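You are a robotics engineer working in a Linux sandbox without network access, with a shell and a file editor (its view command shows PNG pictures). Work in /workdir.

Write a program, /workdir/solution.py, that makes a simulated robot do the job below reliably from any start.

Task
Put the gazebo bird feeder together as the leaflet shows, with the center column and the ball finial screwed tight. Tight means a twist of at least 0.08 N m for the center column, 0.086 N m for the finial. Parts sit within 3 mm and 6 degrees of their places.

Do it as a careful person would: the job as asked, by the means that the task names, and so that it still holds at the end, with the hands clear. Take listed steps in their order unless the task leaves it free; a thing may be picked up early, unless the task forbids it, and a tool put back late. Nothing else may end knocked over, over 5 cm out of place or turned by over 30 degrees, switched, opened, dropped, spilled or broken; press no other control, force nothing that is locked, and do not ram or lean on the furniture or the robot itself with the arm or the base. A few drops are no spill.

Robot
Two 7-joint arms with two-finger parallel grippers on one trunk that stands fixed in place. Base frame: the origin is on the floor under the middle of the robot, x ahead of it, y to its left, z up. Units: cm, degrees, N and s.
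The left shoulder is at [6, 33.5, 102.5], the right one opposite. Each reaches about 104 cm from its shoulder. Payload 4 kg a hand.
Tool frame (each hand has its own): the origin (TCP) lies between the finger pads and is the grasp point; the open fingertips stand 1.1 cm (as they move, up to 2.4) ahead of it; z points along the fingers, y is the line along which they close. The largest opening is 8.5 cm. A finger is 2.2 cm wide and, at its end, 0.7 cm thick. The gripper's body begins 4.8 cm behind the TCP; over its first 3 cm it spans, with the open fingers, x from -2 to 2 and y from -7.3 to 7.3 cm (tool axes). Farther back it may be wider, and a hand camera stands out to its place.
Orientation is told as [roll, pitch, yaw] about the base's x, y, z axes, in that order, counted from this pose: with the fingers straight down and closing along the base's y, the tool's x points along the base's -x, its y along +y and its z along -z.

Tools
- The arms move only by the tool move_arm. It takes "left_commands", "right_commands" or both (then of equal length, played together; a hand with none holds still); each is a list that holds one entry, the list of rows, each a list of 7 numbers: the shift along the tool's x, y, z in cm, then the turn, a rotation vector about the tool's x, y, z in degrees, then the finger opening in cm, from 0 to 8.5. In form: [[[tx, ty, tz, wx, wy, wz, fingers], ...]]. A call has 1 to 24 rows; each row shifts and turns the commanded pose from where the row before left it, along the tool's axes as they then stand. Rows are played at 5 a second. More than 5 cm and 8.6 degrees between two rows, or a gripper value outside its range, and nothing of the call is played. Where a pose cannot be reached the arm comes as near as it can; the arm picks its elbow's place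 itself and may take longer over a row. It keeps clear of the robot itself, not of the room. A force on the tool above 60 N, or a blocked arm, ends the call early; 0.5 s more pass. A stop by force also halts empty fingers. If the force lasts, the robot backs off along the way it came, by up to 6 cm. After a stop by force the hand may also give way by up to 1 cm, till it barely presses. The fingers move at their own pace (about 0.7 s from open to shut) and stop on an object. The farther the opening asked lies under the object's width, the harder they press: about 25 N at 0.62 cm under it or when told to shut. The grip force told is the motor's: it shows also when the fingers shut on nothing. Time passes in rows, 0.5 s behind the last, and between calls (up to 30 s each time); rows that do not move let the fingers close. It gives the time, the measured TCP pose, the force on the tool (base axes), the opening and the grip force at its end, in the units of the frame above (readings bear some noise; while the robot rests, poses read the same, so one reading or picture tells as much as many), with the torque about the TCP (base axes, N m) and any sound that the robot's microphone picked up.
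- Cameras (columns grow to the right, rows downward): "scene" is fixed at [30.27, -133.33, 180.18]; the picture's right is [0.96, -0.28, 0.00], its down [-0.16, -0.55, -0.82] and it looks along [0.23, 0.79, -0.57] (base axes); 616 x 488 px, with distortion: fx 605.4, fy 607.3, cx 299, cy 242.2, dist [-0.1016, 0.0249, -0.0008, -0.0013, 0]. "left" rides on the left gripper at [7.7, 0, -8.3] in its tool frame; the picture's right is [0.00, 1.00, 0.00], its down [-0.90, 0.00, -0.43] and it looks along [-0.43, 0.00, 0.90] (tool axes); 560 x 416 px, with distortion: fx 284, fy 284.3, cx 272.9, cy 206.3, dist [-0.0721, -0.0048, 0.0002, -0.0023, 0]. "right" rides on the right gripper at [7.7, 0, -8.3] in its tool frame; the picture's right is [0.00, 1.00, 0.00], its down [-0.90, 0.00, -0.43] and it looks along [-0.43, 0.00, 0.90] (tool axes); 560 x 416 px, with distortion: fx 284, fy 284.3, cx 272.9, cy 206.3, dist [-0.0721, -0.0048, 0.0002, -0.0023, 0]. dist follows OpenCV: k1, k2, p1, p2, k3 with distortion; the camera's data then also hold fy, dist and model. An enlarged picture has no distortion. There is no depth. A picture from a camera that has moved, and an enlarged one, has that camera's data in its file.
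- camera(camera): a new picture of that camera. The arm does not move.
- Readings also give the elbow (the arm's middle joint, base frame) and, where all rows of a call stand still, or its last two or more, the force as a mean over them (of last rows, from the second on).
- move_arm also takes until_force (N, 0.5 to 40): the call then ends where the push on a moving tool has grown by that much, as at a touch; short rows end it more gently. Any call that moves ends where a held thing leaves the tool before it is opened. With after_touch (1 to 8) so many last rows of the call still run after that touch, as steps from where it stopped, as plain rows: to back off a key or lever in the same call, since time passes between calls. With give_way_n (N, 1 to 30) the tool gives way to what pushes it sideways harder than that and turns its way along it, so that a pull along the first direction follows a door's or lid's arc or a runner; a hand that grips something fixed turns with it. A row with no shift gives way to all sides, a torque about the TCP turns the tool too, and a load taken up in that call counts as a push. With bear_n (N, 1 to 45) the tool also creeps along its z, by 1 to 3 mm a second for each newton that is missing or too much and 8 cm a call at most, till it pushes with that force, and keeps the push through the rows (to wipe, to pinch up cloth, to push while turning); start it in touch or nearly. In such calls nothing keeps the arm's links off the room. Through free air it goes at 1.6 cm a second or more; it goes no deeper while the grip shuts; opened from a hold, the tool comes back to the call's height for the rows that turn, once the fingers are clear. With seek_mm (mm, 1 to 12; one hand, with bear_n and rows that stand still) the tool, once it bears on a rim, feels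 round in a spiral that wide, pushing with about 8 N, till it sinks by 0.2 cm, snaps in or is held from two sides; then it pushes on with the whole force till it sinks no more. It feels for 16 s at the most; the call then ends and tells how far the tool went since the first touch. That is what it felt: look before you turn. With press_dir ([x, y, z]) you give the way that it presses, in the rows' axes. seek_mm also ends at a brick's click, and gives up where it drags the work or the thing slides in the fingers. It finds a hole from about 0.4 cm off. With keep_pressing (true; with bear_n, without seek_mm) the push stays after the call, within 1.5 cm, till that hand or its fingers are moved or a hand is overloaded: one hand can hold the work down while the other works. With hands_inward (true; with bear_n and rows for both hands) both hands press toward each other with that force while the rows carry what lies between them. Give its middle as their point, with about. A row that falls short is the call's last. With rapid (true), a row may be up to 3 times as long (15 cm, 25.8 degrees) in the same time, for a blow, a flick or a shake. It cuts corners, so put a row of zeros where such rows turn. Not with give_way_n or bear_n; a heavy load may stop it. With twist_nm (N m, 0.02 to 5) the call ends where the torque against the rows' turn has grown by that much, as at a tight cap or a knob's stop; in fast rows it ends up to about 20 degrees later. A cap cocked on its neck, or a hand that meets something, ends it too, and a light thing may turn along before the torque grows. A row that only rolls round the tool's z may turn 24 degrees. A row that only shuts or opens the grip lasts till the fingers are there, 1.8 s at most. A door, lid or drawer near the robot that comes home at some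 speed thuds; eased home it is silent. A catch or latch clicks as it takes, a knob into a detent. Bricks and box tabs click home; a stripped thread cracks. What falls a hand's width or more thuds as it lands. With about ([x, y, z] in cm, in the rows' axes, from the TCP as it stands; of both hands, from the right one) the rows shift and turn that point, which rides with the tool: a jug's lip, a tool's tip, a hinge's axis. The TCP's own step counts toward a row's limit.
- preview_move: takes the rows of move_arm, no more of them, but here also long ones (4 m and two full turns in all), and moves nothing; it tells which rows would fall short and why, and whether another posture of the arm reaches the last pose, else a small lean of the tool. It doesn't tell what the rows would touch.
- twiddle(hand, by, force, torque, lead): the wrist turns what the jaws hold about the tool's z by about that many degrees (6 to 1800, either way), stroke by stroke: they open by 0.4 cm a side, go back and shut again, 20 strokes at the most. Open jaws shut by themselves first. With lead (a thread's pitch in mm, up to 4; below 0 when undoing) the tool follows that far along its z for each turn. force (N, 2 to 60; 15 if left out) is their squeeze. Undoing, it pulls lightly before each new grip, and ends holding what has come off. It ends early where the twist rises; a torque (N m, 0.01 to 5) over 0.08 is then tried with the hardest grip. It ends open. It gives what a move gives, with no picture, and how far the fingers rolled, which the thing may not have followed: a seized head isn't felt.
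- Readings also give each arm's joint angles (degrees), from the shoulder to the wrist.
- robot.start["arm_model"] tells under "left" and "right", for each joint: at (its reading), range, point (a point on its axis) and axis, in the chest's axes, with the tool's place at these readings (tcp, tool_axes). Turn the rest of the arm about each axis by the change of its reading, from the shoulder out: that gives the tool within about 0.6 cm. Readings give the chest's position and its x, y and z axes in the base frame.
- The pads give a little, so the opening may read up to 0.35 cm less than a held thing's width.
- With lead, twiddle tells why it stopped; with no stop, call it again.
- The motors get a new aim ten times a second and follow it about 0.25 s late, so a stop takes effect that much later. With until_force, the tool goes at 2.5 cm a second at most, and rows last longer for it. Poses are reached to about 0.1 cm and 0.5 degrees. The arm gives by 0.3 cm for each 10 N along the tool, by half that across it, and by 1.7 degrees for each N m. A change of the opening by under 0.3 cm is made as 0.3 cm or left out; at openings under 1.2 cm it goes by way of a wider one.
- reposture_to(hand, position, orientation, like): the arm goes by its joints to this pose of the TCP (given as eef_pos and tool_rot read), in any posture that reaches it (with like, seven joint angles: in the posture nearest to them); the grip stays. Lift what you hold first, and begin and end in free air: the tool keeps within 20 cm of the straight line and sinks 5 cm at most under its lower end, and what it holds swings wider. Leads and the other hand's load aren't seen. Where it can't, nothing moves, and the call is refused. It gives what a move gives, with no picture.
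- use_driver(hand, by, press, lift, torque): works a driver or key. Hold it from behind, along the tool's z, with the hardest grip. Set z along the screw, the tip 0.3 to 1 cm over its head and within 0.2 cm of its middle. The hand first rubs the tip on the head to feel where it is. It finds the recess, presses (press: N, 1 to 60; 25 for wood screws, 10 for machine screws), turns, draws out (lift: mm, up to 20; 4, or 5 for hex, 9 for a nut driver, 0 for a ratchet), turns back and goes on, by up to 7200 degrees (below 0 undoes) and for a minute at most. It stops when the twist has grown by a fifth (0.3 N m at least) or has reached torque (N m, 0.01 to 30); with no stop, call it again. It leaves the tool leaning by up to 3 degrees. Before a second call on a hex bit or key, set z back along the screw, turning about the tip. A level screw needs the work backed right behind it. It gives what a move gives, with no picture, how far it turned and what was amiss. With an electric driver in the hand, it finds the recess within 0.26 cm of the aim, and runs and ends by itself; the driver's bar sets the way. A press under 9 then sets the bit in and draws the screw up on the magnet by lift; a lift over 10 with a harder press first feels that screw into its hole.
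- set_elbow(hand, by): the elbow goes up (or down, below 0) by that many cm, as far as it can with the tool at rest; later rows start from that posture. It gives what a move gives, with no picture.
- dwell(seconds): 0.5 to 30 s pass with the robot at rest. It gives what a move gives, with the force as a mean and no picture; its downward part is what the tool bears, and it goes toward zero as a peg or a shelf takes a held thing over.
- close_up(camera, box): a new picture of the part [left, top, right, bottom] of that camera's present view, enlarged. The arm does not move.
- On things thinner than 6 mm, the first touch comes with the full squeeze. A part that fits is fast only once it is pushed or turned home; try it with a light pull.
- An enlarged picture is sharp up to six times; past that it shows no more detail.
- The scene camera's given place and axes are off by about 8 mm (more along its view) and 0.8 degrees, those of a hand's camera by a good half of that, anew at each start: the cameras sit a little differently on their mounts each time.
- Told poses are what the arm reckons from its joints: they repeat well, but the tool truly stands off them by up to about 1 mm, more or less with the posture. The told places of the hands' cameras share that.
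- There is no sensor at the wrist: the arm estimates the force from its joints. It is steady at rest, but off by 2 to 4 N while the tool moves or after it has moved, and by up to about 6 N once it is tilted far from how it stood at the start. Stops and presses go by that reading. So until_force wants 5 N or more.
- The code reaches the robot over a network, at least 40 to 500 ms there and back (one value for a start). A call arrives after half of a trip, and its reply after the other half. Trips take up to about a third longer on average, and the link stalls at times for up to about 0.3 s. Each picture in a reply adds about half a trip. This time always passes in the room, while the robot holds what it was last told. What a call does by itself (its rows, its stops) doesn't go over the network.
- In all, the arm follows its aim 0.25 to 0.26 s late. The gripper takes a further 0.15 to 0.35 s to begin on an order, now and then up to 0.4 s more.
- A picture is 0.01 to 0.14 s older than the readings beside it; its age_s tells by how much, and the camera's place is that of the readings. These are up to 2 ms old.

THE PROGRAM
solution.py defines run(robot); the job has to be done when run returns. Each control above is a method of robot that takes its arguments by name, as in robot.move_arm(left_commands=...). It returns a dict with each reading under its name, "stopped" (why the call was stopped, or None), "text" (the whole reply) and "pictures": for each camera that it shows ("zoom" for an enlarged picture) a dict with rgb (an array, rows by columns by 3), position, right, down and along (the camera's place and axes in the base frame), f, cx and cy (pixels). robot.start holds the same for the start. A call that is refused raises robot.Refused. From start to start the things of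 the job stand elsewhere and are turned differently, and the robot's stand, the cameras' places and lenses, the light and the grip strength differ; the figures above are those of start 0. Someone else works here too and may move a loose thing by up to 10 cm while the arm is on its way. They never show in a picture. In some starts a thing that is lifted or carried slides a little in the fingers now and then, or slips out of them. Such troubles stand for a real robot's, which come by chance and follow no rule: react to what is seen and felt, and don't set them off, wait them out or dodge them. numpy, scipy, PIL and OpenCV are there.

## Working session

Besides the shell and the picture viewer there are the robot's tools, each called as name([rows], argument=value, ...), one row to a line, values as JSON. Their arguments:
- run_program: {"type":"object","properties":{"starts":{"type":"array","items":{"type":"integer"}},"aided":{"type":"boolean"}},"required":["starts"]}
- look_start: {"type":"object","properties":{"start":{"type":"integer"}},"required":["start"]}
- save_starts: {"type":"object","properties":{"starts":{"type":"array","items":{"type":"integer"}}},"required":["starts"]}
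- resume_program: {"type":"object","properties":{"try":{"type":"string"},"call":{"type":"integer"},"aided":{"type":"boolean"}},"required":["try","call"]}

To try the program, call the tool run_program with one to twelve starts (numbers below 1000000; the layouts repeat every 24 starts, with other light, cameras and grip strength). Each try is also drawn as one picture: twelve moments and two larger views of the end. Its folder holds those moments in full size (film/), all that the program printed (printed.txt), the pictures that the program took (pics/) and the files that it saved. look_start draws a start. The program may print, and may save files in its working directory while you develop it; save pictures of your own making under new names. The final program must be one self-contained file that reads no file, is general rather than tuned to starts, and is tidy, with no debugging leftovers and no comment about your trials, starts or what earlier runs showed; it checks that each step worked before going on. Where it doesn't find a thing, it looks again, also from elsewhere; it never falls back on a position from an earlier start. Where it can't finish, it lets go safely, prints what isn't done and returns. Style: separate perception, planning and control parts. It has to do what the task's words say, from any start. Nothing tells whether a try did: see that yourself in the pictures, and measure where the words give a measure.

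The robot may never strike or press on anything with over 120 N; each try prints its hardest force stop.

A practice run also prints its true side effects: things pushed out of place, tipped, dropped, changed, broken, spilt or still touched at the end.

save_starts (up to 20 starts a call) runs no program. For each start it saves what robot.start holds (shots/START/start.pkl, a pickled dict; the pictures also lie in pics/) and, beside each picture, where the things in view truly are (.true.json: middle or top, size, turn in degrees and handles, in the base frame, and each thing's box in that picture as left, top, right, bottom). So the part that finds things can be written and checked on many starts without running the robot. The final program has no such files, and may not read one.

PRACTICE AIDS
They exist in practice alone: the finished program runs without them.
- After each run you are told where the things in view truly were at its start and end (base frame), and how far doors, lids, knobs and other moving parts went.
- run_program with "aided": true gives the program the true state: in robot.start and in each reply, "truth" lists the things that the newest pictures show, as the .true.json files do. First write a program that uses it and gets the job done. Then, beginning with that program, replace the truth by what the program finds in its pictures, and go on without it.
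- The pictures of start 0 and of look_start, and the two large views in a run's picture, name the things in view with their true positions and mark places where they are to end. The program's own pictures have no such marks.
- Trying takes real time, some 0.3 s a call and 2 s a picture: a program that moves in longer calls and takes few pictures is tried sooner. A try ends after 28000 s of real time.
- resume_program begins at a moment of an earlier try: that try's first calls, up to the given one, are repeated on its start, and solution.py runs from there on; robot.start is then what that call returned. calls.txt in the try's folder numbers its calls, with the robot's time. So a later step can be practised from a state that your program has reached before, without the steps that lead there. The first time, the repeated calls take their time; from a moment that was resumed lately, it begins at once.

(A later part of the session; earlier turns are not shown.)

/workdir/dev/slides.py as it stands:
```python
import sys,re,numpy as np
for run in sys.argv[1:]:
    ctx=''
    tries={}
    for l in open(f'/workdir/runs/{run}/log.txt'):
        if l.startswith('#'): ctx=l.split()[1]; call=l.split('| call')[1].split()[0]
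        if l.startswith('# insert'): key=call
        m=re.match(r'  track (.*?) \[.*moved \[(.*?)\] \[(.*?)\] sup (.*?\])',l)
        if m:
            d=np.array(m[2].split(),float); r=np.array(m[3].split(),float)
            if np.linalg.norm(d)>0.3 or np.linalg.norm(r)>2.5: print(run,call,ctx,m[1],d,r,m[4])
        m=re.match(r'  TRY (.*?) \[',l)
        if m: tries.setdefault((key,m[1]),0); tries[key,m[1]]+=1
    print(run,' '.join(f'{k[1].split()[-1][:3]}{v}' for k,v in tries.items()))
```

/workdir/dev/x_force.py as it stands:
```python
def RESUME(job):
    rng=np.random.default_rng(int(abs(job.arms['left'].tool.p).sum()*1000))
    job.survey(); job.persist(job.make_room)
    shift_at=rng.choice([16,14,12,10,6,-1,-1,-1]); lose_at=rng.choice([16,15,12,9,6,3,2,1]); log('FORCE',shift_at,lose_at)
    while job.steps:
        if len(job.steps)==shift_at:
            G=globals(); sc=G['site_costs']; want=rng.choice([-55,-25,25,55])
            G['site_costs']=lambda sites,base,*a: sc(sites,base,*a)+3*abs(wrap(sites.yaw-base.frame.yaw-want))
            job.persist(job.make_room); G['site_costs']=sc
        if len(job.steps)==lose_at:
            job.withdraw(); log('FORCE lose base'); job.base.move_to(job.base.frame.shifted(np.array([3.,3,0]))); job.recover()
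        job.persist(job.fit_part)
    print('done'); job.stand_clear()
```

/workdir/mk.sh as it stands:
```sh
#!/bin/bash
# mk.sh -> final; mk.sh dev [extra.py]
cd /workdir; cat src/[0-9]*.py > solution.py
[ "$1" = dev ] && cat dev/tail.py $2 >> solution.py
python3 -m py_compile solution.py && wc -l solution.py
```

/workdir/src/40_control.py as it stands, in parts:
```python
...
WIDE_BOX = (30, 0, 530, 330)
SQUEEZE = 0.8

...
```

run_program(starts=[48,49,50,51,52,53,54,55,56,57,58,59], aided=true)

```text
start 48: the simulator could not run this start; take another

start 49: the simulator could not run this start; take another

start 50: the simulator could not run this start; take another

start 51: the simulator could not run this start; take another

start 52: the program did not end by itself; ended at 67 s after 20 calls; force stops 0; side effects: none; picture: runs/022_start52/film.png
truly, at the start (base frame, cm): feeder base middle [73.2, 0.0, 75.3], turned -82.0 degrees; gazebo post middle [55.8, 26.7, 80.0], turned -103.0 degrees; gazebo post middle [54.9, 22.4, 80.0], turned -103.0 degrees; gazebo post middle [53.9, 18.1, 80.0], turned -103.0 degrees; shingle roof middle [76.6, 27.8, 78.7], turned 91.0 degrees; gazebo post middle [59.9, 25.7, 80.0], turned -103.0 degrees; gazebo post middle [59.0, 21.5, 80.0], turned -103.0 degrees; gazebo post middle [58.0, 17.2, 80.0], turned -103.0 degrees; eave ring middle [78.5, -26.7, 74.7], turned 174.0 degrees; seed tube middle [54.8, 7.8, 78.8], turned -76.0 degrees; gazebo railing middle [54.3, -13.3, 77.3], turned -87.0 degrees; gazebo railing middle [54.6, -19.5, 77.3], turned -87.0 degrees; gazebo railing middle [54.9, -25.7, 77.3], turned -87.0 degrees; gazebo railing middle [58.7, -13.1, 77.3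], turned -87.0 degrees; gazebo railing middle [59.0, -19.3, 77.3], turned -87.0 degrees; gazebo railing middle [59.3, -25.5, 77.3], turned -87.0 degrees
truly, at the end (base frame, cm): feeder base middle [73.2, 0.0, 75.3], turned -82.0 degrees; gazebo post middle [55.8, 26.7, 80.0], turned -103.0 degrees; gazebo post middle [54.9, 22.4, 80.0], turned -103.0 degrees; gazebo post middle [53.9, 18.1, 80.0], turned -103.0 degrees; shingle roof middle [76.6, 27.8, 78.7], turned 91.0 degrees; gazebo post middle [59.9, 25.7, 80.0], turned -103.0 degrees; gazebo post middle [59.0, 21.5, 80.0], turned -103.0 degrees; gazebo post middle [58.0, 17.2, 80.0], turned -103.0 degrees; eave ring middle [78.5, -26.7, 74.7], turned 174.0 degrees; seed tube middle [54.8, 7.8, 78.8], turned -76.0 degrees; gazebo railing middle [54.3, -13.3, 77.3], turned -87.0 degrees; gazebo railing middle [54.6, -19.5, 77.3], turned -87.0 degrees; gazebo railing middle [54.9, -25.7, 77.3], turned -87.0 degrees; gazebo railing middle [58.7, -13.1, 77.3], turned -87.0 degrees; gazebo railing middle [59.0, -19.3, 77.3], turned -87.0 degrees; gazebo railing middle [59.3, -25.5, 77.3], turned -87.0 degrees

start 53: the simulator could not run this start; take another

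start 54: the program did not end by itself; ended at 69 s after 20 calls; force stops 0; side effects: none; picture: runs/022_start54/film.png
truly, at the start (base frame, cm): feeder base middle [74.9, 10.7, 75.3], turned 172.0 degrees; gazebo post middle [53.0, 33.9, 80.0], turned -90.0 degrees; gazebo post middle [53.0, 29.5, 80.0], turned -90.0 degrees; gazebo post middle [53.0, 25.1, 80.0], turned -90.0 degrees; shingle roof middle [78.0, 44.6, 78.7], turned -99.0 degrees; gazebo post middle [57.2, 33.9, 80.0], turned -90.0 degrees; gazebo post middle [57.2, 29.5, 80.0], turned -90.0 degrees; gazebo post middle [57.2, 25.1, 80.0], turned -90.0 degrees; eave ring middle [72.5, -24.4, 74.7], turned 175.0 degrees; seed tube middle [69.9, -7.2, 78.8], turned 109.0 degrees; gazebo railing middle [53.8, 0.0, 77.3], turned -89.0 degrees; gazebo railing middle [54.0, -6.2, 77.3], turned -89.0 degrees; gazebo railing middle [54.1, -12.4, 77.3], turned -89.0 degrees; gazebo railing middle [58.2, 0.1, 77.3], turned -89.0 degrees; gazebo railing middle [58.4, -6.1, 77.3], turned -89.0 degrees; gazebo railing middle [58.5, -12.3, 77.3], turned -89.0 degrees
truly, at the end (base frame, cm): feeder base middle [74.9, 10.7, 75.3], turned 172.0 degrees; gazebo post middle [53.0, 33.9, 80.0], turned -90.0 degrees; gazebo post middle [53.0, 29.5, 80.0], turned -90.0 degrees; gazebo post middle [53.0, 25.1, 80.0], turned -90.0 degrees; shingle roof middle [78.0, 44.6, 78.7], turned -99.0 degrees; gazebo post middle [57.2, 33.9, 80.0], turned -90.0 degrees; gazebo post middle [57.2, 29.5, 80.0], turned -90.0 degrees; gazebo post middle [57.2, 25.1, 80.0], turned -90.0 degrees; eave ring middle [72.5, -24.4, 74.7], turned 175.0 degrees; seed tube middle [69.9, -7.2, 78.8], turned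 109.0 degrees; gazebo railing middle [53.8, 0.0, 77.3], turned -89.0 degrees; gazebo railing middle [54.0, -6.2, 77.3], turned -89.0 degrees; gazebo railing middle [54.1, -12.4, 77.3], turned -89.0 degrees; gazebo railing middle [58.2, 0.1, 77.3], turned -89.0 degrees; gazebo railing middle [58.4, -6.1, 77.3], turned -89.0 degrees; gazebo railing middle [58.5, -12.3, 77.3], turned -89.0 degrees

start 55: the simulator could not run this start; take another

start 56: the simulator could not run this start; take another

start 57: the program ran to its end; ended at 1908 s after 821 calls; force stops 0; side effects: none; picture: runs/022_start57/film.png
truly, at the start (base frame, cm): feeder base middle [79.9, -5.3, 75.3], turned 178.0 degrees; gazebo post middle [56.4, 7.9, 80.0], turned -83.0 degrees; gazebo post middle [56.9, 3.5, 80.0], turned -83.0 degrees; gazebo post middle [57.5, -0.9, 80.0], turned -83.0 degrees; shingle roof middle [68.6, 32.1, 78.7], turned 72.0 degrees; gazebo post middle [60.5, 8.4, 80.0], turned -83.0 degrees; gazebo post middle [61.1, 4.0, 80.0], turned -83.0 degrees; gazebo post middle [61.7, -0.3, 80.0], turned -83.0 degrees; eave ring middle [78.8, -41.9, 74.7], turned 68.0 degrees; seed tube middle [73.7, -21.9, 78.8], turned 103.0 degrees; gazebo railing middle [58.8, -22.9, 77.3], turned -85.0 degrees; gazebo railing middle [59.3, -29.1, 77.3], turned -85.0 degrees; gazebo railing middle [59.8, -35.3, 77.3], turned -85.0 degrees; gazebo railing middle [63.2, -22.6, 77.3], turned -85.0 degrees; gazebo railing middle [63.7, -28.8, 77.3], turned -85.0 degrees; gazebo railing middle [64.2, -34.9, 77.3], turned -85.0 degrees
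truly, at the end (base frame, cm): feeder base middle [72.5, -10.6, 75.3], turned -19.0 degrees; gazebo post middle [73.9, -17.7, 80.6], turned -109.0 degrees; gazebo post middle [71.1, -3.5, 80.6], turned -79.0 degrees; gazebo post middle [65.7, -8.3, 80.6], turned -123.0 degrees; shingle roof middle [72.5, -10.7, 90.1], turned 41.0 degrees; gazebo post middle [79.4, -12.9, 80.6], turned -139.0 degrees; gazebo post middle [78.0, -5.8, 80.6], turned -79.0 degrees; gazebo post middle [67.1, -15.3, 80.6], turned -93.0 degrees; eave ring middle [72.5, -10.7, 85.5], turned -19.0 degrees; seed tube middle [72.5, -10.6, 80.0], turned 54.0 degrees; gazebo railing middle [70.6, -16.5, 77.9], turned -19.0 degrees; gazebo railing middle [78.6, -9.4, 77.9], turned -78.0 degrees; gazebo railing middle [68.4, -6.0, 77.9], turned -139.0 degrees; gazebo railing middle [76.7, -15.3, 77.9], turned 41.0 degrees; gazebo railing middle [66.4, -11.8, 77.9], turned -79.0 degrees; gazebo railing middle [74.5, -4.7, 77.9], turned 161.0 degrees
done

start 58: the simulator could not run this start; take another

start 59: the program ran to its end; ended at 2002 s after 811 calls; force stops 0; side effects: none; picture: runs/022_start59/film.png
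truly, at the start (base frame, cm): feeder base middle [74.5, 7.8, 75.3], turned -175.0 degrees; gazebo post middle [53.7, 31.2, 80.0], turned -94.0 degrees; gazebo post middle [53.4, 26.8, 80.0], turned -94.0 degrees; gazebo post middle [53.1, 22.4, 80.0], turned -94.0 degrees; shingle roof middle [76.9, 36.7, 78.7], turned -60.0 degrees; gazebo post middle [57.9, 30.9, 80.0], turned -94.0 degrees; gazebo post middle [57.6, 26.5, 80.0], turned -94.0 degrees; gazebo post middle [57.3, 22.1, 80.0], turned -94.0 degrees; eave ring middle [77.6, -33.8, 74.7], turned -157.0 degrees; seed tube middle [76.7, -8.0, 78.8], turned -30.0 degrees; gazebo railing middle [52.9, -13.9, 77.3], turned -81.0 degrees; gazebo railing middle [53.8, -20.0, 77.3], turned -81.0 degrees; gazebo railing middle [54.8, -26.1, 77.3], turned -81.0 degrees; gazebo railing middle [57.2, -13.2, 77.3], turned -81.0 degrees; gazebo railing middle [58.2, -19.3, 77.3], turned -81.0 degrees; gazebo railing middle [59.1, -25.4, 77.3], turned -81.0 degrees
truly, at the end (base frame, cm): feeder base middle [60.8, 0.6, 75.3], turned -146.0 degrees; gazebo post middle [67.3, -2.6, 80.6], turned 78.0 degrees; gazebo post middle [66.8, 4.6, 80.6], turned 79.0 degrees; gazebo post middle [60.3, 7.8, 80.6], turned 94.0 degrees; shingle roof middle [60.9, 0.7, 90.1], turned 94.0 degrees; gazebo post middle [54.8, -3.4, 80.6], turned 109.0 degrees; gazebo post middle [61.3, -6.6, 80.6], turned 79.0 degrees; gazebo post middle [54.4, 3.8, 80.6], turned 78.0 degrees; eave ring middle [60.8, 0.6, 85.5], turned 34.0 degrees; seed tube middle [60.8, 0.7, 80.0], turned -173.0 degrees; gazebo railing middle [64.3, -4.5, 77.9], turned -146.0 degrees; gazebo railing middle [58.1, -5.0, 77.9], turned -26.0 degrees; gazebo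 railing middle [54.6, 0.2, 77.9], turned 94.0 degrees; gazebo railing middle [67.1, 1.1, 77.9], turned 94.0 degrees; gazebo railing middle [57.3, 5.8, 77.9], turned -146.0 degrees; gazebo railing middle [63.5, 6.3, 77.9], turned -26.0 degrees
done
```

```bash
cd /workdir; python3 dev/slides.py 022_start57 022_start59 | cut -c1-220; for s in 57 59; do echo == $s; awk '/^# screw/{p=1} /^# fit_part/{p=0} p&&/track base/{printf "%s ", $0; } p&&/INSPECT/{print $0}' runs/022_start$s/log.txt | sed -E 's/lean.*moved/moved/; s/sup.*INSPECT/ /' | cut -c1-170; done; awk '/^# screw/{p++} p==1' runs/022_start57/log.txt | sed -n '48,66p' | cut -c1-110
```

```text
022_start57 58 insert base [-0.15 -0.7  -0.01] [-0.  -0.  -4.7] ['0.90/284', '0.92/466']
022_start57 104 inspect base [-0.11  0.05  0.03] [-0.  -0.  -5.2] ['0.90/353', '0.98/474']
022_start57 126 inspect base [ 0.   -0.15  0.  ] [-0.  -0.  -2.9] ['0.93/360', '0.98/437']
022_start57 149 inspect base [ 0.57 -0.3  -0.  ] [  0.    0.  -12.4] ['0.93/366', '0.95/449']
022_start57 172 inspect base [ 0.53 -0.21 -0.  ] [ -0.    0.  -24.8] ['0.95/369', '0.90/481']
022_start57 623 take finial [0.06 0.3  0.  ] [ 0.  -0.  -1.1] ['0.87/67']
022_start57 814 inspect base [-0.13 -0.2   0.03] [ -0.    0.  -11.1] ['0.98/231', '0.74/887']
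022_start57 col1 tub1 rai1 rai1 rai1 rai1 rai1 rai1 pos1 pos1 pos1 pos1 pos1 pos1 rin1 roo1 fin1
022_start59 106 inspect base [ 0.08 -0.19 -0.01] [ 0.  -0.  -4.9] ['0.94/440', '0.97/505']
022_start59 128 inspect base [-0.17  0.02 -0.02] [ 0.  -0.  -2.8] ['0.94/440', '0.96/503']
022_start59 150 inspect base [ 0.06 -0.52  0.01] [  0.   -0.  -18.3] ['0.97/441', '0.98/511']
022_start59 172 inspect base [-0.04 -0.22 -0.02] [  0.   -0.  -27.2] ['0.94/445', '0.95/504']
022_start59 560 insert eave ring [-0.35  0.08  0.02] [-0.1 -0.1 -0.5] ['0.99/178', '0.88/177']
022_start59 759 inspect base [-0.61 -0.    0.02] [-0.   0.  -6.5] ['0.96/226', '0.75/824']
022_start59 782 inspect base [-0.36  0.15 -0.01] [ 0.  -0.  -0.8] ['0.98/231', '0.74/821']
022_start59 804 inspect base [-0.03  0.   -0.06] [-0.   0.   8.2] ['0.98/238', '0.70/822']
022_start59 col1 tub1 rai1 rai1 rai1 rai1 rai1 rai1 pos1 pos2 pos1 pos1 pos1 pos1 rin1 roo1 fin1
== 57
  track base [73.81 -7.9  74.09] yaw 8.6 moved [ 0.02  0.06 -0.  ] [-0.  -0.  -0.2]   center column [-0.002, -0.015, 0.529] [-0.2  0.   0. ]
  track base [73.7  -7.85 74.12] yaw 3.4 moved [-0.11  0.05  0.03] [-0.  -0.  -5.2]   center column [-0.029, -0.01, 0.131] [-0.1  0.1 -0. ]
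  track base [73.7  -8.   74.12] yaw 0.6 moved [ 0.   -0.15  0.  ] [-0.  -0.  -2.9]   center column [-0.01, -0.054, 0.039] [-0.2  0.   0.3]
  track base [74.27 -8.3  74.12] yaw -11.8 moved [ 0.57 -0.3  -0.  ] [  0.    0.  -12.4]   center column [-0.023, 0.001, 0.042] [-0.1  0.   0.1]
  track base [74.8  -8.51 74.12] yaw -36.6 moved [ 0.53 -0.21 -0.  ] [ -0.    0.  -24.8]   center column [0.027, -0.027, 0.034] [-0.1 -0.2  0. ]
  track base [ 72.7  -10.56  74.15] yaw -67.2 moved [-0.07  0.16  0.13] [ 0. -0. -0.]   finial [-0.047, 0.039, 0.716] [-0.1 -0.2 -0.4]
  track base [ 72.68 -10.57  74.23] yaw -67.5 moved [-0.03 -0.01  0.08] [ 0.  -0.  -0.2]   finial [-0.01, 0.056, 0.44] [ 0.1 -0.1  0.6]
  track base [ 72.68 -10.34  74.27] yaw -66.0 moved [-0.    0.22  0.04] [ 0.  -0.   1.5]   finial [-0.015, 0.066, 0.229] [ 0.3 -0.3  1.9]
  track base [ 72.66 -10.32  74.31] yaw -66.0 moved [-0.02  0.02  0.03] [ 0. -0.  0.]   finial [-0.018, 0.066, 0.086] [ 0.1  0.  -0.6]
  track base [ 72.65 -10.29  74.32] yaw -66.0 moved [-0.01  0.04  0.01] [ 0. -0. -0.]   finial [0.024, 0.066, -0.009] [-0.1  0.1  1.3]
  track base [ 72.58 -10.3   74.33] yaw -68.0 moved [-0.07 -0.02  0.01] [ 0. -0. -2.]   finial [0.003, 0.05, -0.017] [ 0.2 -0.3  0.3]
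  track base [ 72.45 -10.5   74.36] yaw -79.0 moved [-0.13 -0.2   0.03] [ -0.    0.  -11.1]   finial [0.001, 0.071, -0.036] [-0.1 -0.  -0.1]
== 59
  track base [62.33  1.8  73.91] yaw 29.4 moved [-0.05 -0.02 -0.02] [ 0. -0.  0.]   center column [0.039, 0.026, 0.491] [-0.1 -0.   0.8]
  track base [62.41  1.61 73.9 ] yaw 24.5 moved [ 0.08 -0.19 -0.01] [ 0.  -0.  -4.9]   center column [0.051, 0.011, 0.213] [-0.  -0.1 -0.3]
  track base [62.24  1.63 73.88] yaw 21.7 moved [-0.17  0.02 -0.02] [ 0.  -0.  -2.8]   center column [0.006, -0.024, 0.077] [-0.2 -0.  -0. ]
  track base [62.3   1.12 73.89] yaw 3.4 moved [ 0.06 -0.52  0.01] [  0.   -0.  -18.3]   center column [0.006, -0.01, 0.039] [-0.2  0.  -0.3]
  track base [62.25  0.9  73.87] yaw -23.8 moved [-0.04 -0.22 -0.02] [  0.   -0.  -27.2]   center column [0.029, -0.003, 0.07] [-0.1 -0.1  0.2]
  track base [62.22  0.86 74.02] yaw -23.8 moved [-0.02  0.05  0.04] [0.  0.  0.1]   finial [0.055, -0.017, 0.538] [ 0.2 -0.1 -0.9]
  track base [62.14  0.82 74.05] yaw -24.2 moved [-0.08 -0.04  0.03] [ 0.   0.  -0.4]   finial [0.057, -0.053, 0.308] [0.  0.2 0.2]
  track base [61.97  0.65 74.08] yaw -25.7 moved [-0.17 -0.17  0.03] [-0.   0.  -1.6]   finial [0.061, -0.078, 0.118] [ 0.2 -0.1  0.3]
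  track base [61.82  0.47 74.09] yaw -27.2 moved [-0.16 -0.18  0.01] [ 0.   0.  -1.4]   finial [0.069, -0.063, 0.005] [ 0.1 -0.2  0.6]
  track base [61.21  0.47 74.12] yaw -33.7 moved [-0.61 -0.    0.02] [-0.   0.  -6.5]   finial [0.014, -0.071, -0.064] [ 0.1 -0.   0.2]
  track base [60.85  0.62 74.11] yaw -34.5 moved [-0.36  0.15 -0.01] [ 0.  -0.  -0.8]   finial [0.119, -0.102, -0.077] [-0.1 -0.2  0.3]
  track base [60.82  0.62 74.05] yaw -26.3 moved [-0.03  0.   -0.06] [-0.   0.   8.2]   finial [0.032, -0.068, -0.048] [-0.2  0.2  1.4]
  INSPECT center column [-0.029, -0.01, 0.131] [-0.1  0.1 -0. ]
107    r 10r [72.39 -7.05 95.37] -30/30.0/0.0 F [0. 1. 2.] Tz -0.02 g 3.17 0 q [ 42  51  24  54   8  61 -62] t
108    r 4r [73.27 -7.63 93.74] -30/30.0/0.0 F [-0.  0.  2.] Tz 0.01 g 3.17 0 q [ 41  52  24  54   8  60 -62] 
109    r 2r [73.47 -7.67 93.3 ] -30/30.0/0.1 F [ 0. -0.  1.] Tz -0.09 g 3.17 0 q [ 41  53  24  54   8  59 -62]
110    r 13r [73.53 -8.01 93.39] 60/29.9/-0.3 F [-1.  0.  1.] Tz -0.15 g 3.17 0 q [ -4  52 -35  61   8  50  42
111    r 1r [73.59 -8.1  93.36] 60/29.9/-0.3 F [ 0. -0.  1.] Tz 0.0 g 1.6 31 q [ -4  52 -35  61   8  50  42] t
112    r 12r [73.47 -7.76 93.37] -30/29.9/0.1 F [ 1. -1.  3.] Tz -0.11 g 1.57 31 q [ 40  53  22  54   9  60 -6
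113    r 1r [73.46 -7.73 93.14] -30/29.9/0.1 F [1. 0. 0.] Tz -0.12 g 3.17 0 q [ 40  52  22  55   9  59 -62] t 
114    r 13r [73.54 -8.08 93.27] 60/30.0/-0.3 F [-1. -0.  1.] Tz -0.21 g 3.17 0 q [ -4  52 -34  61   7  50  43
115    r 1r [73.55 -8.1  93.25] 60/30.0/-0.3 F [-2. -0.  1.] Tz -0.21 g 1.6 31 q [ -4  52 -34  61   7  50  43]
116    r 12r [73.47 -7.74 93.27] -30/30.1/-0.1 F [-1.  0.  3.] Tz -0.1 g 1.57 31 q [ 41  53  24  54   8  59 -6
117    r 1r [73.47 -7.77 93.04] -30/30.2/-0.1 F [-0.  1.  0.] Tz -0.19 g 3.24 0 q [ 41  53  24  54   8  59 -62
118    r 13r [73.5  -7.97 93.34] 60/30.1/0.2 F [-0. -1. -1.] Tz -0.14 g 3.24 0 q [ -3  52 -34  60   6  50  44]
119    r 1r [73.6  -8.08 93.32] 60/30.0/0.1 F [ 1. -1. -1.] Tz -0.1 g 1.57 31 q [ -3  52 -34  60   6  50  44] 
120    r 12r [73.4  -7.75 93.32] -30/29.8/0.0 F [ 1. -1.  4.] Tz -0.02 g 1.57 31 q [ 41  53  24  54   7  60 -6
121    r 1r [73.4  -7.73 93.1 ] -30/29.8/-0.1 F [ 1. -1.  1.] Tz -0.11 g 3.24 0 q [ 41  53  24  54   7  59 -61
122    r 13r [73.54 -8.06 93.32] 60/29.9/-0.2 F [0. 0. 0.] Tz 0.03 g 3.24 0 q [ -3  52 -33  60   6  50  44] t 
123    r 1r [73.5  -8.06 93.31] 60/30.0/0.0 F [-2.  1.  0.] Tz 0.0 g 1.57 31 q [ -3  52 -33  61   5  50  44] t
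124    r 12r [73.49 -7.91 93.3 ] -30/30.3/0.0 F [ 2. -0.  4.] Tz 0.1 g 1.57 31 q [ 41  52  25  55   6  58 -61]
```

```bash
cd /workdir && sed -i 's/^SQUEEZE = 0.8/SQUEEZE = 1.0/' src/40_control.py && sed -i "s/'FORCE/'INJECT/g" dev/x_force.py && ./mk.sh dev dev/x_force.py && rm -rf runs/022_start{48,49,50,51,52,53,54,55,56,58}
```

```text
1886 solution.py
```

run_program(starts=[48,49,50,51,52,53,54,55], aided=true)

```text
start 48: the program ran to its end; ended at 1682 s after 832 calls; force stops 0; side effects: none; picture: runs/023_start48/film.png
truly, at the start (base frame, cm): feeder base middle [74.7, -1.3, 75.3], turned 176.0 degrees; gazebo post middle [54.4, 23.5, 80.0], turned -98.0 degrees; gazebo post middle [53.8, 19.1, 80.0], turned -98.0 degrees; gazebo post middle [53.2, 14.7, 80.0], turned -98.0 degrees; shingle roof middle [73.4, 36.1, 78.7], turned -88.0 degrees; gazebo post middle [58.6, 22.9, 80.0], turned -98.0 degrees; gazebo post middle [58.0, 18.5, 80.0], turned -98.0 degrees; gazebo post middle [57.4, 14.2, 80.0], turned -98.0 degrees; eave ring middle [76.8, -27.2, 74.7], turned 37.0 degrees; seed tube middle [74.1, 13.5, 78.8], turned 118.0 degrees; gazebo railing middle [55.1, -10.7, 77.3], turned -86.0 degrees; gazebo railing middle [55.5, -16.9, 77.3], turned -86.0 degrees; gazebo railing middle [55.9, -23.1, 77.3], turned -86.0 degrees; gazebo railing middle [59.5, -10.4, 77.3], turned -86.0 degrees; gazebo railing middle [59.9, -16.6, 77.3], turned -86.0 degrees; gazebo railing middle [60.3, -22.8, 77.3], turned -86.0 degrees
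truly, at the end (base frame, cm): feeder base middle [68.1, 4.2, 75.3], turned 168.0 degrees; gazebo post middle [75.1, 2.8, 80.6], turned 77.0 degrees; gazebo post middle [72.9, 9.6, 80.6], turned 92.0 degrees; gazebo post middle [61.0, 5.8, 80.6], turned 63.0 degrees; shingle roof middle [68.1, 4.2, 90.1], turned 108.0 degrees; gazebo post middle [65.9, 11.1, 80.6], turned 63.0 degrees; gazebo post middle [70.3, -2.6, 80.6], turned 108.0 degrees; gazebo post middle [63.2, -1.1, 80.6], turned 123.0 degrees; eave ring middle [68.1, 4.3, 85.5], turned 168.0 degrees; seed tube middle [68.0, 4.2, 80.0], turned -99.0 degrees; gazebo railing middle [66.8, -1.9, 77.9], turned 168.0 degrees; gazebo railing middle [74.0, 6.2, 77.9], turned -72.0 degrees; gazebo railing middle [72.8, 0.1, 77.9], turned 48.0 degrees; gazebo railing middle [69.3, 10.4, 77.9], turned 168.0 degrees; gazebo railing middle [62.1, 2.2, 77.9], turned 108.0 degrees; gazebo railing middle [63.4, 8.4, 77.9], turned 48.0 degrees
Looking again, as the right hand's fingers met something.
done

start 49: the program ran to its end; ended at 1654 s after 800 calls; force stops 0; side effects: none; picture: runs/023_start49/film.png
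truly, at the start (base frame, cm): feeder base middle [76.0, -10.3, 75.3], turned -173.0 degrees; gazebo post middle [53.2, 19.4, 80.0], turned -93.0 degrees; gazebo post middle [52.9, 15.0, 80.0], turned -93.0 degrees; gazebo post middle [52.7, 10.6, 80.0], turned -93.0 degrees; shingle roof middle [76.3, 20.5, 78.7], turned 20.0 degrees; gazebo post middle [57.4, 19.1, 80.0], turned -93.0 degrees; gazebo post middle [57.1, 14.7, 80.0], turned -93.0 degrees; gazebo post middle [56.9, 10.3, 80.0], turned -93.0 degrees; eave ring middle [68.3, -48.5, 74.7], turned -15.0 degrees; seed tube middle [70.2, -33.7, 78.8], turned -8.0 degrees; gazebo railing middle [55.9, -17.2, 77.3], turned -103.0 degrees; gazebo railing middle [54.6, -23.2, 77.3], turned -103.0 degrees; gazebo railing middle [53.2, -29.3, 77.3], turned -103.0 degrees; gazebo railing middle [60.2, -18.2, 77.3], turned -103.0 degrees; gazebo railing middle [58.9, -24.2, 77.3], turned -103.0 degrees; gazebo railing middle [57.5, -30.3, 77.3], turned -103.0 degrees
truly, at the end (base frame, cm): feeder base middle [65.4, -2.4, 75.3], turned -104.0 degrees; gazebo post middle [63.6, -9.4, 80.6], turned 166.0 degrees; gazebo post middle [67.1, 4.6, 80.6], turned 166.0 degrees; gazebo post middle [58.5, -4.5, 80.6], turned -179.0 degrees; shingle roof middle [65.4, -2.5, 90.1], turned -44.0 degrees; gazebo post middle [72.3, -0.4, 80.6], turned -164.0 degrees; gazebo post middle [60.2, 2.6, 80.6], turned -163.0 degrees; gazebo post middle [70.6, -7.4, 80.6], turned -148.0 degrees; eave ring middle [65.4, -2.5, 85.5], turned -44.0 degrees; seed tube middle [65.4, -2.5, 80.0], turned -56.0 degrees; gazebo railing middle [69.7, 2.1, 77.9], turned -44.0 degrees; gazebo railing middle [61.1, -7.0, 77.9], turned -44.0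 degrees; gazebo railing middle [59.3, -1.0, 77.9], turned 76.0 degrees; gazebo railing middle [71.5, -3.9, 77.9], turned -103.0 degrees; gazebo railing middle [67.2, -8.4, 77.9], turned -163.0 degrees; gazebo railing middle [63.6, 3.6, 77.9], turned -164.0 degrees
done

start 50: the program ran to its end; ended at 1650 s after 837 calls; force stops 0; side effects: none; picture: runs/023_start50/film.png
truly, at the start (base frame, cm): feeder base middle [70.8, 5.5, 75.3], turned -90.0 degrees; gazebo post middle [58.3, 31.5, 80.0], turned -109.0 degrees; gazebo post middle [56.9, 27.3, 80.0], turned -109.0 degrees; gazebo post middle [55.5, 23.2, 80.0], turned -109.0 degrees; shingle roof middle [79.7, 29.6, 78.7], turned 1.0 degrees; gazebo post middle [62.3, 30.1, 80.0], turned -109.0 degrees; gazebo post middle [60.9, 26.0, 80.0], turned -109.0 degrees; gazebo post middle [59.5, 21.8, 80.0], turned -109.0 degrees; eave ring middle [77.0, -32.6, 74.7], turned 169.0 degrees; seed tube middle [73.2, -12.5, 78.8], turned -176.0 degrees; gazebo railing middle [56.0, -18.6, 77.3], turned -82.0 degrees; gazebo railing middle [56.8, -24.7, 77.3], turned -82.0 degrees; gazebo railing middle [57.7, -30.9, 77.3], turned -82.0 degrees; gazebo railing middle [60.4, -18.0, 77.3], turned -82.0 degrees; gazebo railing middle [61.2, -24.1, 77.3], turned -82.0 degrees; gazebo railing middle [62.1, -30.2, 77.3], turned -82.0 degrees
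truly, at the end (base frame, cm): feeder base middle [63.8, 0.8, 75.3], turned -32.0 degrees; gazebo post middle [70.1, 4.1, 80.6], turned -122.0 degrees; gazebo post middle [57.4, -2.6, 80.6], turned -107.0 degrees; gazebo post middle [69.9, -3.1, 80.6], turned -32.0 degrees; shingle roof middle [63.8, 0.7, 90.1], turned -32.0 degrees; gazebo post middle [64.1, 8.0, 80.6], turned -108.0 degrees; gazebo post middle [57.7, 4.6, 80.6], turned -122.0 degrees; gazebo post middle [63.5, -6.4, 80.6], turned -152.0 degrees; eave ring middle [63.8, 0.8, 85.5], turned -152.0 degrees; seed tube middle [63.8, 0.7, 80.0], turned 177.0 degrees; gazebo railing middle [67.1, 6.1, 77.9], turned -32.0 degrees; gazebo railing middle [66.8, -4.8, 77.9], turned 28.0 degrees; gazebo railing middle [57.5, 0.9, 77.9], turned -92.0 degrees; gazebo railing middle [60.8, 6.2, 77.9], turned 28.0 degrees; gazebo railing middle [70.0, 0.6, 77.9], turned -92.0 degrees; gazebo railing middle [60.5, -4.6, 77.9], turned -32.0 degrees
done

start 51: the program ran to its end; ended at 1710 s after 847 calls; force stops 0; side effects: none; picture: runs/023_start51/film.png
truly, at the start (base frame, cm): feeder base middle [68.1, 0.2, 75.3], turned -94.0 degrees; gazebo post middle [56.6, 29.1, 80.0], turned -96.0 degrees; gazebo post middle [56.1, 24.8, 80.0], turned -96.0 degrees; gazebo post middle [55.7, 20.4, 80.0], turned -96.0 degrees; shingle roof middle [76.4, 24.5, 78.7], turned 2.0 degrees; gazebo post middle [60.8, 28.7, 80.0], turned -96.0 degrees; gazebo post middle [60.3, 24.3, 80.0], turned -96.0 degrees; gazebo post middle [59.9, 20.0, 80.0], turned -96.0 degrees; eave ring middle [77.8, -33.6, 74.7], turned 161.0 degrees; seed tube middle [84.0, -17.6, 78.8], turned -40.0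 degrees; gazebo railing middle [54.1, -18.6, 77.3], turned -98.0 degrees; gazebo railing middle [53.2, -24.7, 77.3], turned -98.0 degrees; gazebo railing middle [52.2, -30.8, 77.3], turned -98.0 degrees; gazebo railing middle [58.4, -19.2, 77.3], turned -98.0 degrees; gazebo railing middle [57.5, -25.3, 77.3], turned -98.0 degrees; gazebo railing middle [56.6, -31.5, 77.3], turned -98.0 degrees
truly, at the end (base frame, cm): feeder base middle [60.5, 0.7, 75.3], turned -36.0 degrees; gazebo post middle [61.4, 7.9, 80.6], turned -157.0 degrees; gazebo post middle [54.8, 5.0, 80.6], turned -157.0 degrees; gazebo post middle [53.9, -2.1, 80.6], turned 158.0 degrees; shingle roof middle [60.5, 0.7, 90.1], turned -96.0 degrees; gazebo post middle [67.2, 3.5, 80.6], turned -172.0 degrees; gazebo post middle [66.4, -3.6, 80.6], turned -142.0 degrees; gazebo post middle [59.7, -6.5, 80.6], turned -172.0 degrees; eave ring middle [60.6, 0.7, 85.5], turned 143.0 degrees; seed tube middle [60.6, 0.6, 80.0], turned 162.0 degrees; gazebo railing middle [64.2, 5.7, 77.9], turned -36.0 degrees; gazebo railing middle [63.1, -5.1, 77.9], turned -156.0 degrees; gazebo railing middle [66.8, 0.0, 77.9], turned 84.0 degrees; gazebo railing middle [54.3, 1.3, 77.9], turned 84.0 degrees; gazebo railing middle [58.0, 6.4, 77.9], turned -156.0 degrees; gazebo railing middle [56.9, -4.4, 77.9], turned -36.0 degrees
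Looking again, as the finial is not where it was.
done

start 52: the program ran to its end; ended at 1534 s after 785 calls; force stops 0; side effects: none; picture: runs/023_start52/film.png
truly, at the start (base frame, cm): feeder base middle [73.2, 0.0, 75.3], turned -82.0 degrees; gazebo post middle [55.8, 26.7, 80.0], turned -103.0 degrees; gazebo post middle [54.9, 22.4, 80.0], turned -103.0 degrees; gazebo post middle [53.9, 18.1, 80.0], turned -103.0 degrees; shingle roof middle [76.6, 27.8, 78.7], turned 91.0 degrees; gazebo post middle [59.9, 25.7, 80.0], turned -103.0 degrees; gazebo post middle [59.0, 21.5, 80.0], turned -103.0 degrees; gazebo post middle [58.0, 17.2, 80.0], turned -103.0 degrees; eave ring middle [78.5, -26.7, 74.7], turned 174.0 degrees; seed tube middle [54.8, 7.8, 78.8], turned -76.0 degrees; gazebo railing middle [54.3, -13.3, 77.3], turned -87.0 degrees; gazebo railing middle [54.6, -19.5, 77.3], turned -87.0 degrees; gazebo railing middle [54.9, -25.7, 77.3], turned -87.0 degrees; gazebo railing middle [58.7, -13.1, 77.3], turned -87.0 degrees; gazebo railing middle [59.0, -19.3, 77.3], turned -87.0 degrees; gazebo railing middle [59.3, -25.5, 77.3], turned -87.0 degrees
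truly, at the end (base frame, cm): feeder base middle [67.0, -0.9, 75.3], turned -176.0 degrees; gazebo post middle [63.0, 5.1, 80.6], turned -26.0 degrees; gazebo post middle [74.2, -0.4, 80.6], turned -41.0 degrees; gazebo post middle [70.2, 5.6, 80.6], turned -41.0 degrees; shingle roof middle [67.0, -0.9, 90.1], turned 125.0 degrees; gazebo post middle [71.0, -6.8, 80.6], turned 19.0 degrees; gazebo post middle [63.8, -7.3, 80.6], turned -26.0 degrees; gazebo post middle [59.8, -1.3, 80.6], turned 4.0 degrees; eave ring middle [67.0, -0.9, 85.5], turned -177.0 degrees; seed tube middle [66.9, -0.9, 80.0], turned -13.0 degrees; gazebo railing middle [61.8, -4.4, 77.9], turned 124.0 degrees; gazebo railing middle [61.3, 1.8, 77.9], turned -116.0 degrees; gazebo railing middle [72.6, -3.6, 77.9], turned -116.0 degrees; gazebo railing middle [66.5, 5.4, 77.9], turned 4.0 degrees; gazebo railing middle [67.5, -7.1, 77.9], turned 4.0 degrees; gazebo railing middle [72.1, 2.7, 77.9], turned -56.0 degrees
done

start 53: the program ran to its end; ended at 1544 s after 801 calls; force stops 0; side effects: none; picture: runs/023_start53/film.png
truly, at the start (base frame, cm): feeder base middle [71.6, 5.1, 75.3], turned -1.0 degrees; gazebo post middle [53.6, 31.3, 80.0], turned -79.0 degrees; gazebo post middle [54.4, 27.0, 80.0], turned -79.0 degrees; gazebo post middle [55.2, 22.7, 80.0], turned -79.0 degrees; shingle roof middle [84.6, 35.6, 78.7], turned -50.0 degrees; gazebo post middle [57.7, 32.1, 80.0], turned -79.0 degrees; gazebo post middle [58.5, 27.8, 80.0], turned -79.0 degrees; gazebo post middle [59.4, 23.5, 80.0], turned -79.0 degrees; eave ring middle [73.8, -31.3, 74.7], turned 93.0 degrees; seed tube middle [77.6, -15.4, 78.8], turned -160.0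 degrees; gazebo railing middle [53.1, -13.8, 77.3], turned -76.0 degrees; gazebo railing middle [54.5, -19.8, 77.3], turned -76.0 degrees; gazebo railing middle [56.0, -25.8, 77.3], turned -76.0 degrees; gazebo railing middle [57.3, -12.8, 77.3], turned -76.0 degrees; gazebo railing middle [58.8, -18.8, 77.3], turned -76.0 degrees; gazebo railing middle [60.3, -24.8, 77.3], turned -76.0 degrees
truly, at the end (base frame, cm): feeder base middle [60.9, 2.2, 75.3], turned -49.0 degrees; gazebo post middle [56.2, 7.7, 80.6], turned -19.0 degrees; gazebo post middle [68.0, 3.5, 80.6], turned 41.0 degrees; gazebo post middle [58.5, -4.6, 80.6], turned -4.0 degrees; shingle roof middle [60.8, 2.2, 90.1], turned 9.0 degrees; gazebo post middle [53.8, 0.8, 80.6], turned -5.0 degrees; gazebo post middle [63.3, 9.0, 80.6], turned -34.0 degrees; gazebo post middle [65.6, -3.3, 80.6], turned -5.0 degrees; eave ring middle [60.8, 2.2, 85.5], turned -170.0 degrees; seed tube middle [60.8, 2.2, 80.0], turned -104.0 degrees; gazebo railing middle [55.0, 4.2, 77.9], turned 71.0 degrees; gazebo railing middle [62.1, -3.9, 77.9], turned 11.0 degrees; gazebo railing middle [56.2, -1.9, 77.9], turned -49.0 degrees; gazebo railing middle [59.7, 8.3, 77.9], turned 11.0 degrees; gazebo railing middle [66.8, 0.2, 77.9], turned 71.0 degrees; gazebo railing middle [65.6, 6.3, 77.9], turned -49.0 degrees
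done

start 54: the program ran to its end; ended at 1642 s after 818 calls; force stops 0; side effects: none; picture: runs/023_start54/film.png
truly, at the start (base frame, cm): feeder base middle [74.9, 10.7, 75.3], turned 172.0 degrees; gazebo post middle [53.0, 33.9, 80.0], turned -90.0 degrees; gazebo post middle [53.0, 29.5, 80.0], turned -90.0 degrees; gazebo post middle [53.0, 25.1, 80.0], turned -90.0 degrees; shingle roof middle [78.0, 44.6, 78.7], turned -99.0 degrees; gazebo post middle [57.2, 33.9, 80.0], turned -90.0 degrees; gazebo post middle [57.2, 29.5, 80.0], turned -90.0 degrees; gazebo post middle [57.2, 25.1, 80.0], turned -90.0 degrees; eave ring middle [72.5, -24.4, 74.7], turned 175.0 degrees; seed tube middle [69.9, -7.2, 78.8], turned 109.0 degrees; gazebo railing middle [53.8, 0.0, 77.3], turned -89.0 degrees; gazebo railing middle [54.0, -6.2, 77.3], turned -89.0 degrees; gazebo railing middle [54.1, -12.4, 77.3], turned -89.0 degrees; gazebo railing middle [58.2, 0.1, 77.3], turned -89.0 degrees; gazebo railing middle [58.4, -6.1, 77.3], turned -89.0 degrees; gazebo railing middle [58.5, -12.3, 77.3], turned -89.0 degrees
truly, at the end (base frame, cm): feeder base middle [70.4, 9.7, 75.3], turned -172.0 degrees; gazebo post middle [73.0, 16.4, 80.6], turned 158.0 degrees; gazebo post middle [74.8, 4.0, 80.6], turned 128.0 degrees; gazebo post middle [65.9, 15.3, 80.6], turned 128.0 degrees; shingle roof middle [70.3, 9.7, 90.1], turned 68.0 degrees; gazebo post middle [67.7, 2.9, 80.6], turned 132.0 degrees; gazebo post middle [63.2, 8.7, 80.6], turned 143.0 degrees; gazebo post middle [77.5, 10.7, 80.6], turned 98.0 degrees; eave ring middle [70.3, 9.7, 85.5], turned -52.0 degrees; seed tube middle [70.3, 9.7, 80.0], turned -59.0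 degrees; gazebo railing middle [76.2, 7.4, 77.9], turned -112.0 degrees; gazebo railing middle [69.4, 15.9, 77.9], turned 8.0 degrees; gazebo railing middle [71.3, 3.5, 77.9], turned 9.0 degrees; gazebo railing middle [75.2, 13.6, 77.9], turned 128.0 degrees; gazebo railing middle [65.5, 5.7, 77.9], turned 128.0 degrees; gazebo railing middle [64.5, 11.9, 77.9], turned 68.0 degrees
done

start 55: the program ran to its end; ended at 1497 s after 772 calls; force stops 0; side effects: none; picture: runs/023_start55/film.png
truly, at the start (base frame, cm): feeder base middle [72.6, 7.0, 75.3], turned 86.0 degrees; gazebo post middle [59.0, 32.8, 80.0], turned -90.0 degrees; gazebo post middle [59.0, 28.4, 80.0], turned -90.0 degrees; gazebo post middle [58.9, 24.0, 80.0], turned -90.0 degrees; shingle roof middle [88.5, 39.7, 78.7], turned 111.0 degrees; gazebo post middle [63.2, 32.8, 80.0], turned -90.0 degrees; gazebo post middle [63.2, 28.4, 80.0], turned -90.0 degrees; gazebo post middle [63.1, 24.0, 80.0], turned -90.0 degrees; eave ring middle [78.8, -29.2, 74.7], turned -163.0 degrees; seed tube middle [73.9, -13.6, 78.8], turned 52.0 degrees; gazebo railing middle [57.1, -12.3, 77.3], turned -79.0 degrees; gazebo railing middle [58.3, -18.4, 77.3], turned -79.0 degrees; gazebo railing middle [59.5, -24.5, 77.3], turned -79.0 degrees; gazebo railing middle [61.4, -11.5, 77.3], turned -79.0 degrees; gazebo railing middle [62.6, -17.6, 77.3], turned -79.0 degrees; gazebo railing middle [63.8, -23.7, 77.3], turned -79.0 degrees
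truly, at the end (base frame, cm): feeder base middle [66.5, 6.7, 75.3], turned 165.0 degrees; gazebo post middle [71.6, 11.8, 80.6], turned 120.0 degrees; gazebo post middle [64.7, 13.6, 80.6], turned 93.0 degrees; gazebo post middle [59.6, 8.5, 80.6], turned 105.0 degrees; shingle roof middle [66.6, 6.6, 90.1], turned -15.0 degrees; gazebo post middle [68.4, -0.3, 80.6], turned 106.0 degrees; gazebo post middle [73.5, 4.8, 80.6], turned 120.0 degrees; gazebo post middle [61.4, 1.5, 80.6], turned 135.0 degrees; eave ring middle [66.5, 6.7, 85.5], turned 45.0 degrees; seed tube middle [66.5, 6.7, 80.0], turned -140.0 degrees; gazebo railing middle [68.1, 12.8, 77.9], turned 165.0 degrees; gazebo railing middle [62.0, 11.1, 77.9], turned -135.0 degrees; gazebo railing middle [71.0, 2.3, 77.9], turned 45.0 degrees; gazebo railing middle [72.5, 8.4, 77.9], turned 105.0 degrees; gazebo railing middle [60.5, 5.0, 77.9], turned 105.0 degrees; gazebo railing middle [65.0, 0.6, 77.9], turned -14.0 degrees
done
```

```bash
cd /workdir; cp -r src /tmp/src_023; python3 dev/slides.py 023_start{48,49,50,51,52,53,54,55} | grep -v "inspect base" | cut -c1-150; L=$(grep -n "MISHAP" runs/023_start48/log.txt | head -1 | cut -d: -f1); sed -n "$((L-7)),$((L))p" runs/023_start48/log.txt | cut -c1-150; sed -n "$L,\$p" runs/023_start48/log.txt | grep -m2 "find " | cut -c1-150; grep -h -i "sound\|heard\|crack\|thud" runs/023_start*/log.txt | cut -c1-200 | head
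```

```text
023_start48 91 insert base [-0.21  0.88  0.  ] [0.  0.  3.8] ['0.99/275', '0.95/513']
023_start48 col1 tub1 rai2 rai1 rai1 rai1 rai1 rai1 pos1 pos1 pos1 pos1 pos1 pos1 rin1 roo1 fin1
023_start49 177 take seed tube [ 0.02  0.29 -0.09] [ 0.  -0.   3.5] ['0.95/131']
023_start49 261 take railing rack [ 0.05  0.34 -0.03] [ 0.   0.  -0.2] ['1.00/206']
023_start49 col1 tub1 rai1 rai1 rai1 rai1 rai1 rai1 pos1 pos1 pos1 pos1 pos1 pos1 rin1 roo1 fin1
023_start50 294 inspect railing [ 0.   -0.01 -0.32] [ 0.2 -0.3 -0. ] ['0.97/34', '0.95/38']
023_start50 577 insert eave ring [-0.09 -0.04 -0.45] [1.3 3.  0. ] ['0.99/193', '0.98/266']
023_start50 col1 tub1 rai2 rai1 rai1 rai1 rai1 rai1 pos1 pos1 pos1 pos1 pos1 pos1 rin1 roo1 fin1
023_start51 col1 tub1 rai1 rai1 rai1 rai1 rai1 rai1 pos1 pos1 pos1 pos1 pos1 pos2 rin1 roo1 fin1
023_start52 col1 tub1 rai1 rai1 rai1 rai1 rai1 rai1 pos1 pos1 pos1 pos1 pos1 pos1 rin1 roo1 fin2
023_start53 174 take seed tube [ 0.25 -0.17  0.  ] [-0.  0.  0.] ['0.98/130']
023_start53 227 take railing rack [ 0.01 -0.39 -0.01] [-0.  0.  0.] ['0.99/212']
023_start53 270 insert railing [-0.19 -0.   -0.48] [-0.6  2.5 -0. ] ['0.96/27', '0.92/36']
023_start53 284 take railing rack [-0.13  0.28  0.01] [-0.  -0.  -0.1] ['0.99/185']
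023_start53 311 take railing rack [ 0.   -0.36  0.01] [-0.   0.  -0.1] ['0.99/177']
023_start53 543 insert eave ring [-0.02 -0.05 -0.33] [-2.  -0.4  0.1] ['0.95/175', '0.97/263']
023_start53 556 take roof [ 0.24 -0.    0.22] [-0.   0.   0.2] ['0.84/239']
023_start53 570 insert roof [-0.05  0.22 -0.78] [1.3 0.5 0.2] ['0.95/140', '0.75/177']
023_start53 col1 tub1 rai1 rai1 rai1 rai1 rai1 rai1 pos1 pos1 pos1 pos1 pos1 pos1 rin1 roo1 fin1
023_start54 col1 tub1 rai1 rai1 rai1 rai1 rai1 rai1 pos1 pos1 pos1 pos1 pos1 pos1 rin1 roo1 fin2
023_start55 col1 tub1 rai1 rai1 rai1 rai1 rai1 rai1 pos1 pos1 pos1 pos1 pos1 pos1 rin1 roo1 fin1
39    look r 353.4
  track base [74.54 -1.35 73.9 ] yaw -4.0 lean [ 0. -0.] moved [-0.06 -0.04 -0.02] [0. 0. 0.] sup ['0.99/346'] ERR [-0.16 -0.05 -0.1 ] yaw 0.0 truetil
40    r 9r [73.09 -6.75 79.8 ] -4/14.9/-0.1 F [-1. -2.  2.] Tz -0.05 g 6.8 0 q [ 32  61  20  56 -14  52 -21] t 150.2  
41    r 4r [73.58 -6.53 78.34] -4/14.9/0.1 F [-4. -1.  4.] Tz -0.02 g 6.88 1 q [ 32  63  20  54 -14  52 -21] t 151.6  
42    r 1r [73.58 -6.62 78.28] -4/15.4/0.7 F [-6. -0.  6.] Tz -0.01 g 6.92 2 q [ 32  62  20  56 -14  50 -21] t 152.4  
43    r 2r [73.73 -6.42 78.25] -4/15.2/1.1 F [-3. -1.  1.] Tz -0.08 g 6.88 0 q [ 31  62  19  55 -14  50 -20] t 153.8 stopped in row 2 (right hand): FO
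44    r 2r [73.77 -6.16 78.1 ] -4/15.3/0.7 F [-4.  2.  9.] Tz 0.08 g 7.05 4 q [ 32  63  20  55 -14  50 -21] t 154.8  
!!! MISHAP the right hand's fingers met something | call 44
  find base [81.4  -5.79 73.89] yaw 54.9 lean [-0. -0.] 0.8251327433628318 ERR [-0.1  -0.09 -0.11] yaw -0.1 truetilt 0
  find base [68.31  4.29 74.05] yaw 47.1 lean [-0.  0.] 0.7525107604017217 ERR [-0.09 -0.01  0.05] yaw -0.9 truetilt 0
```

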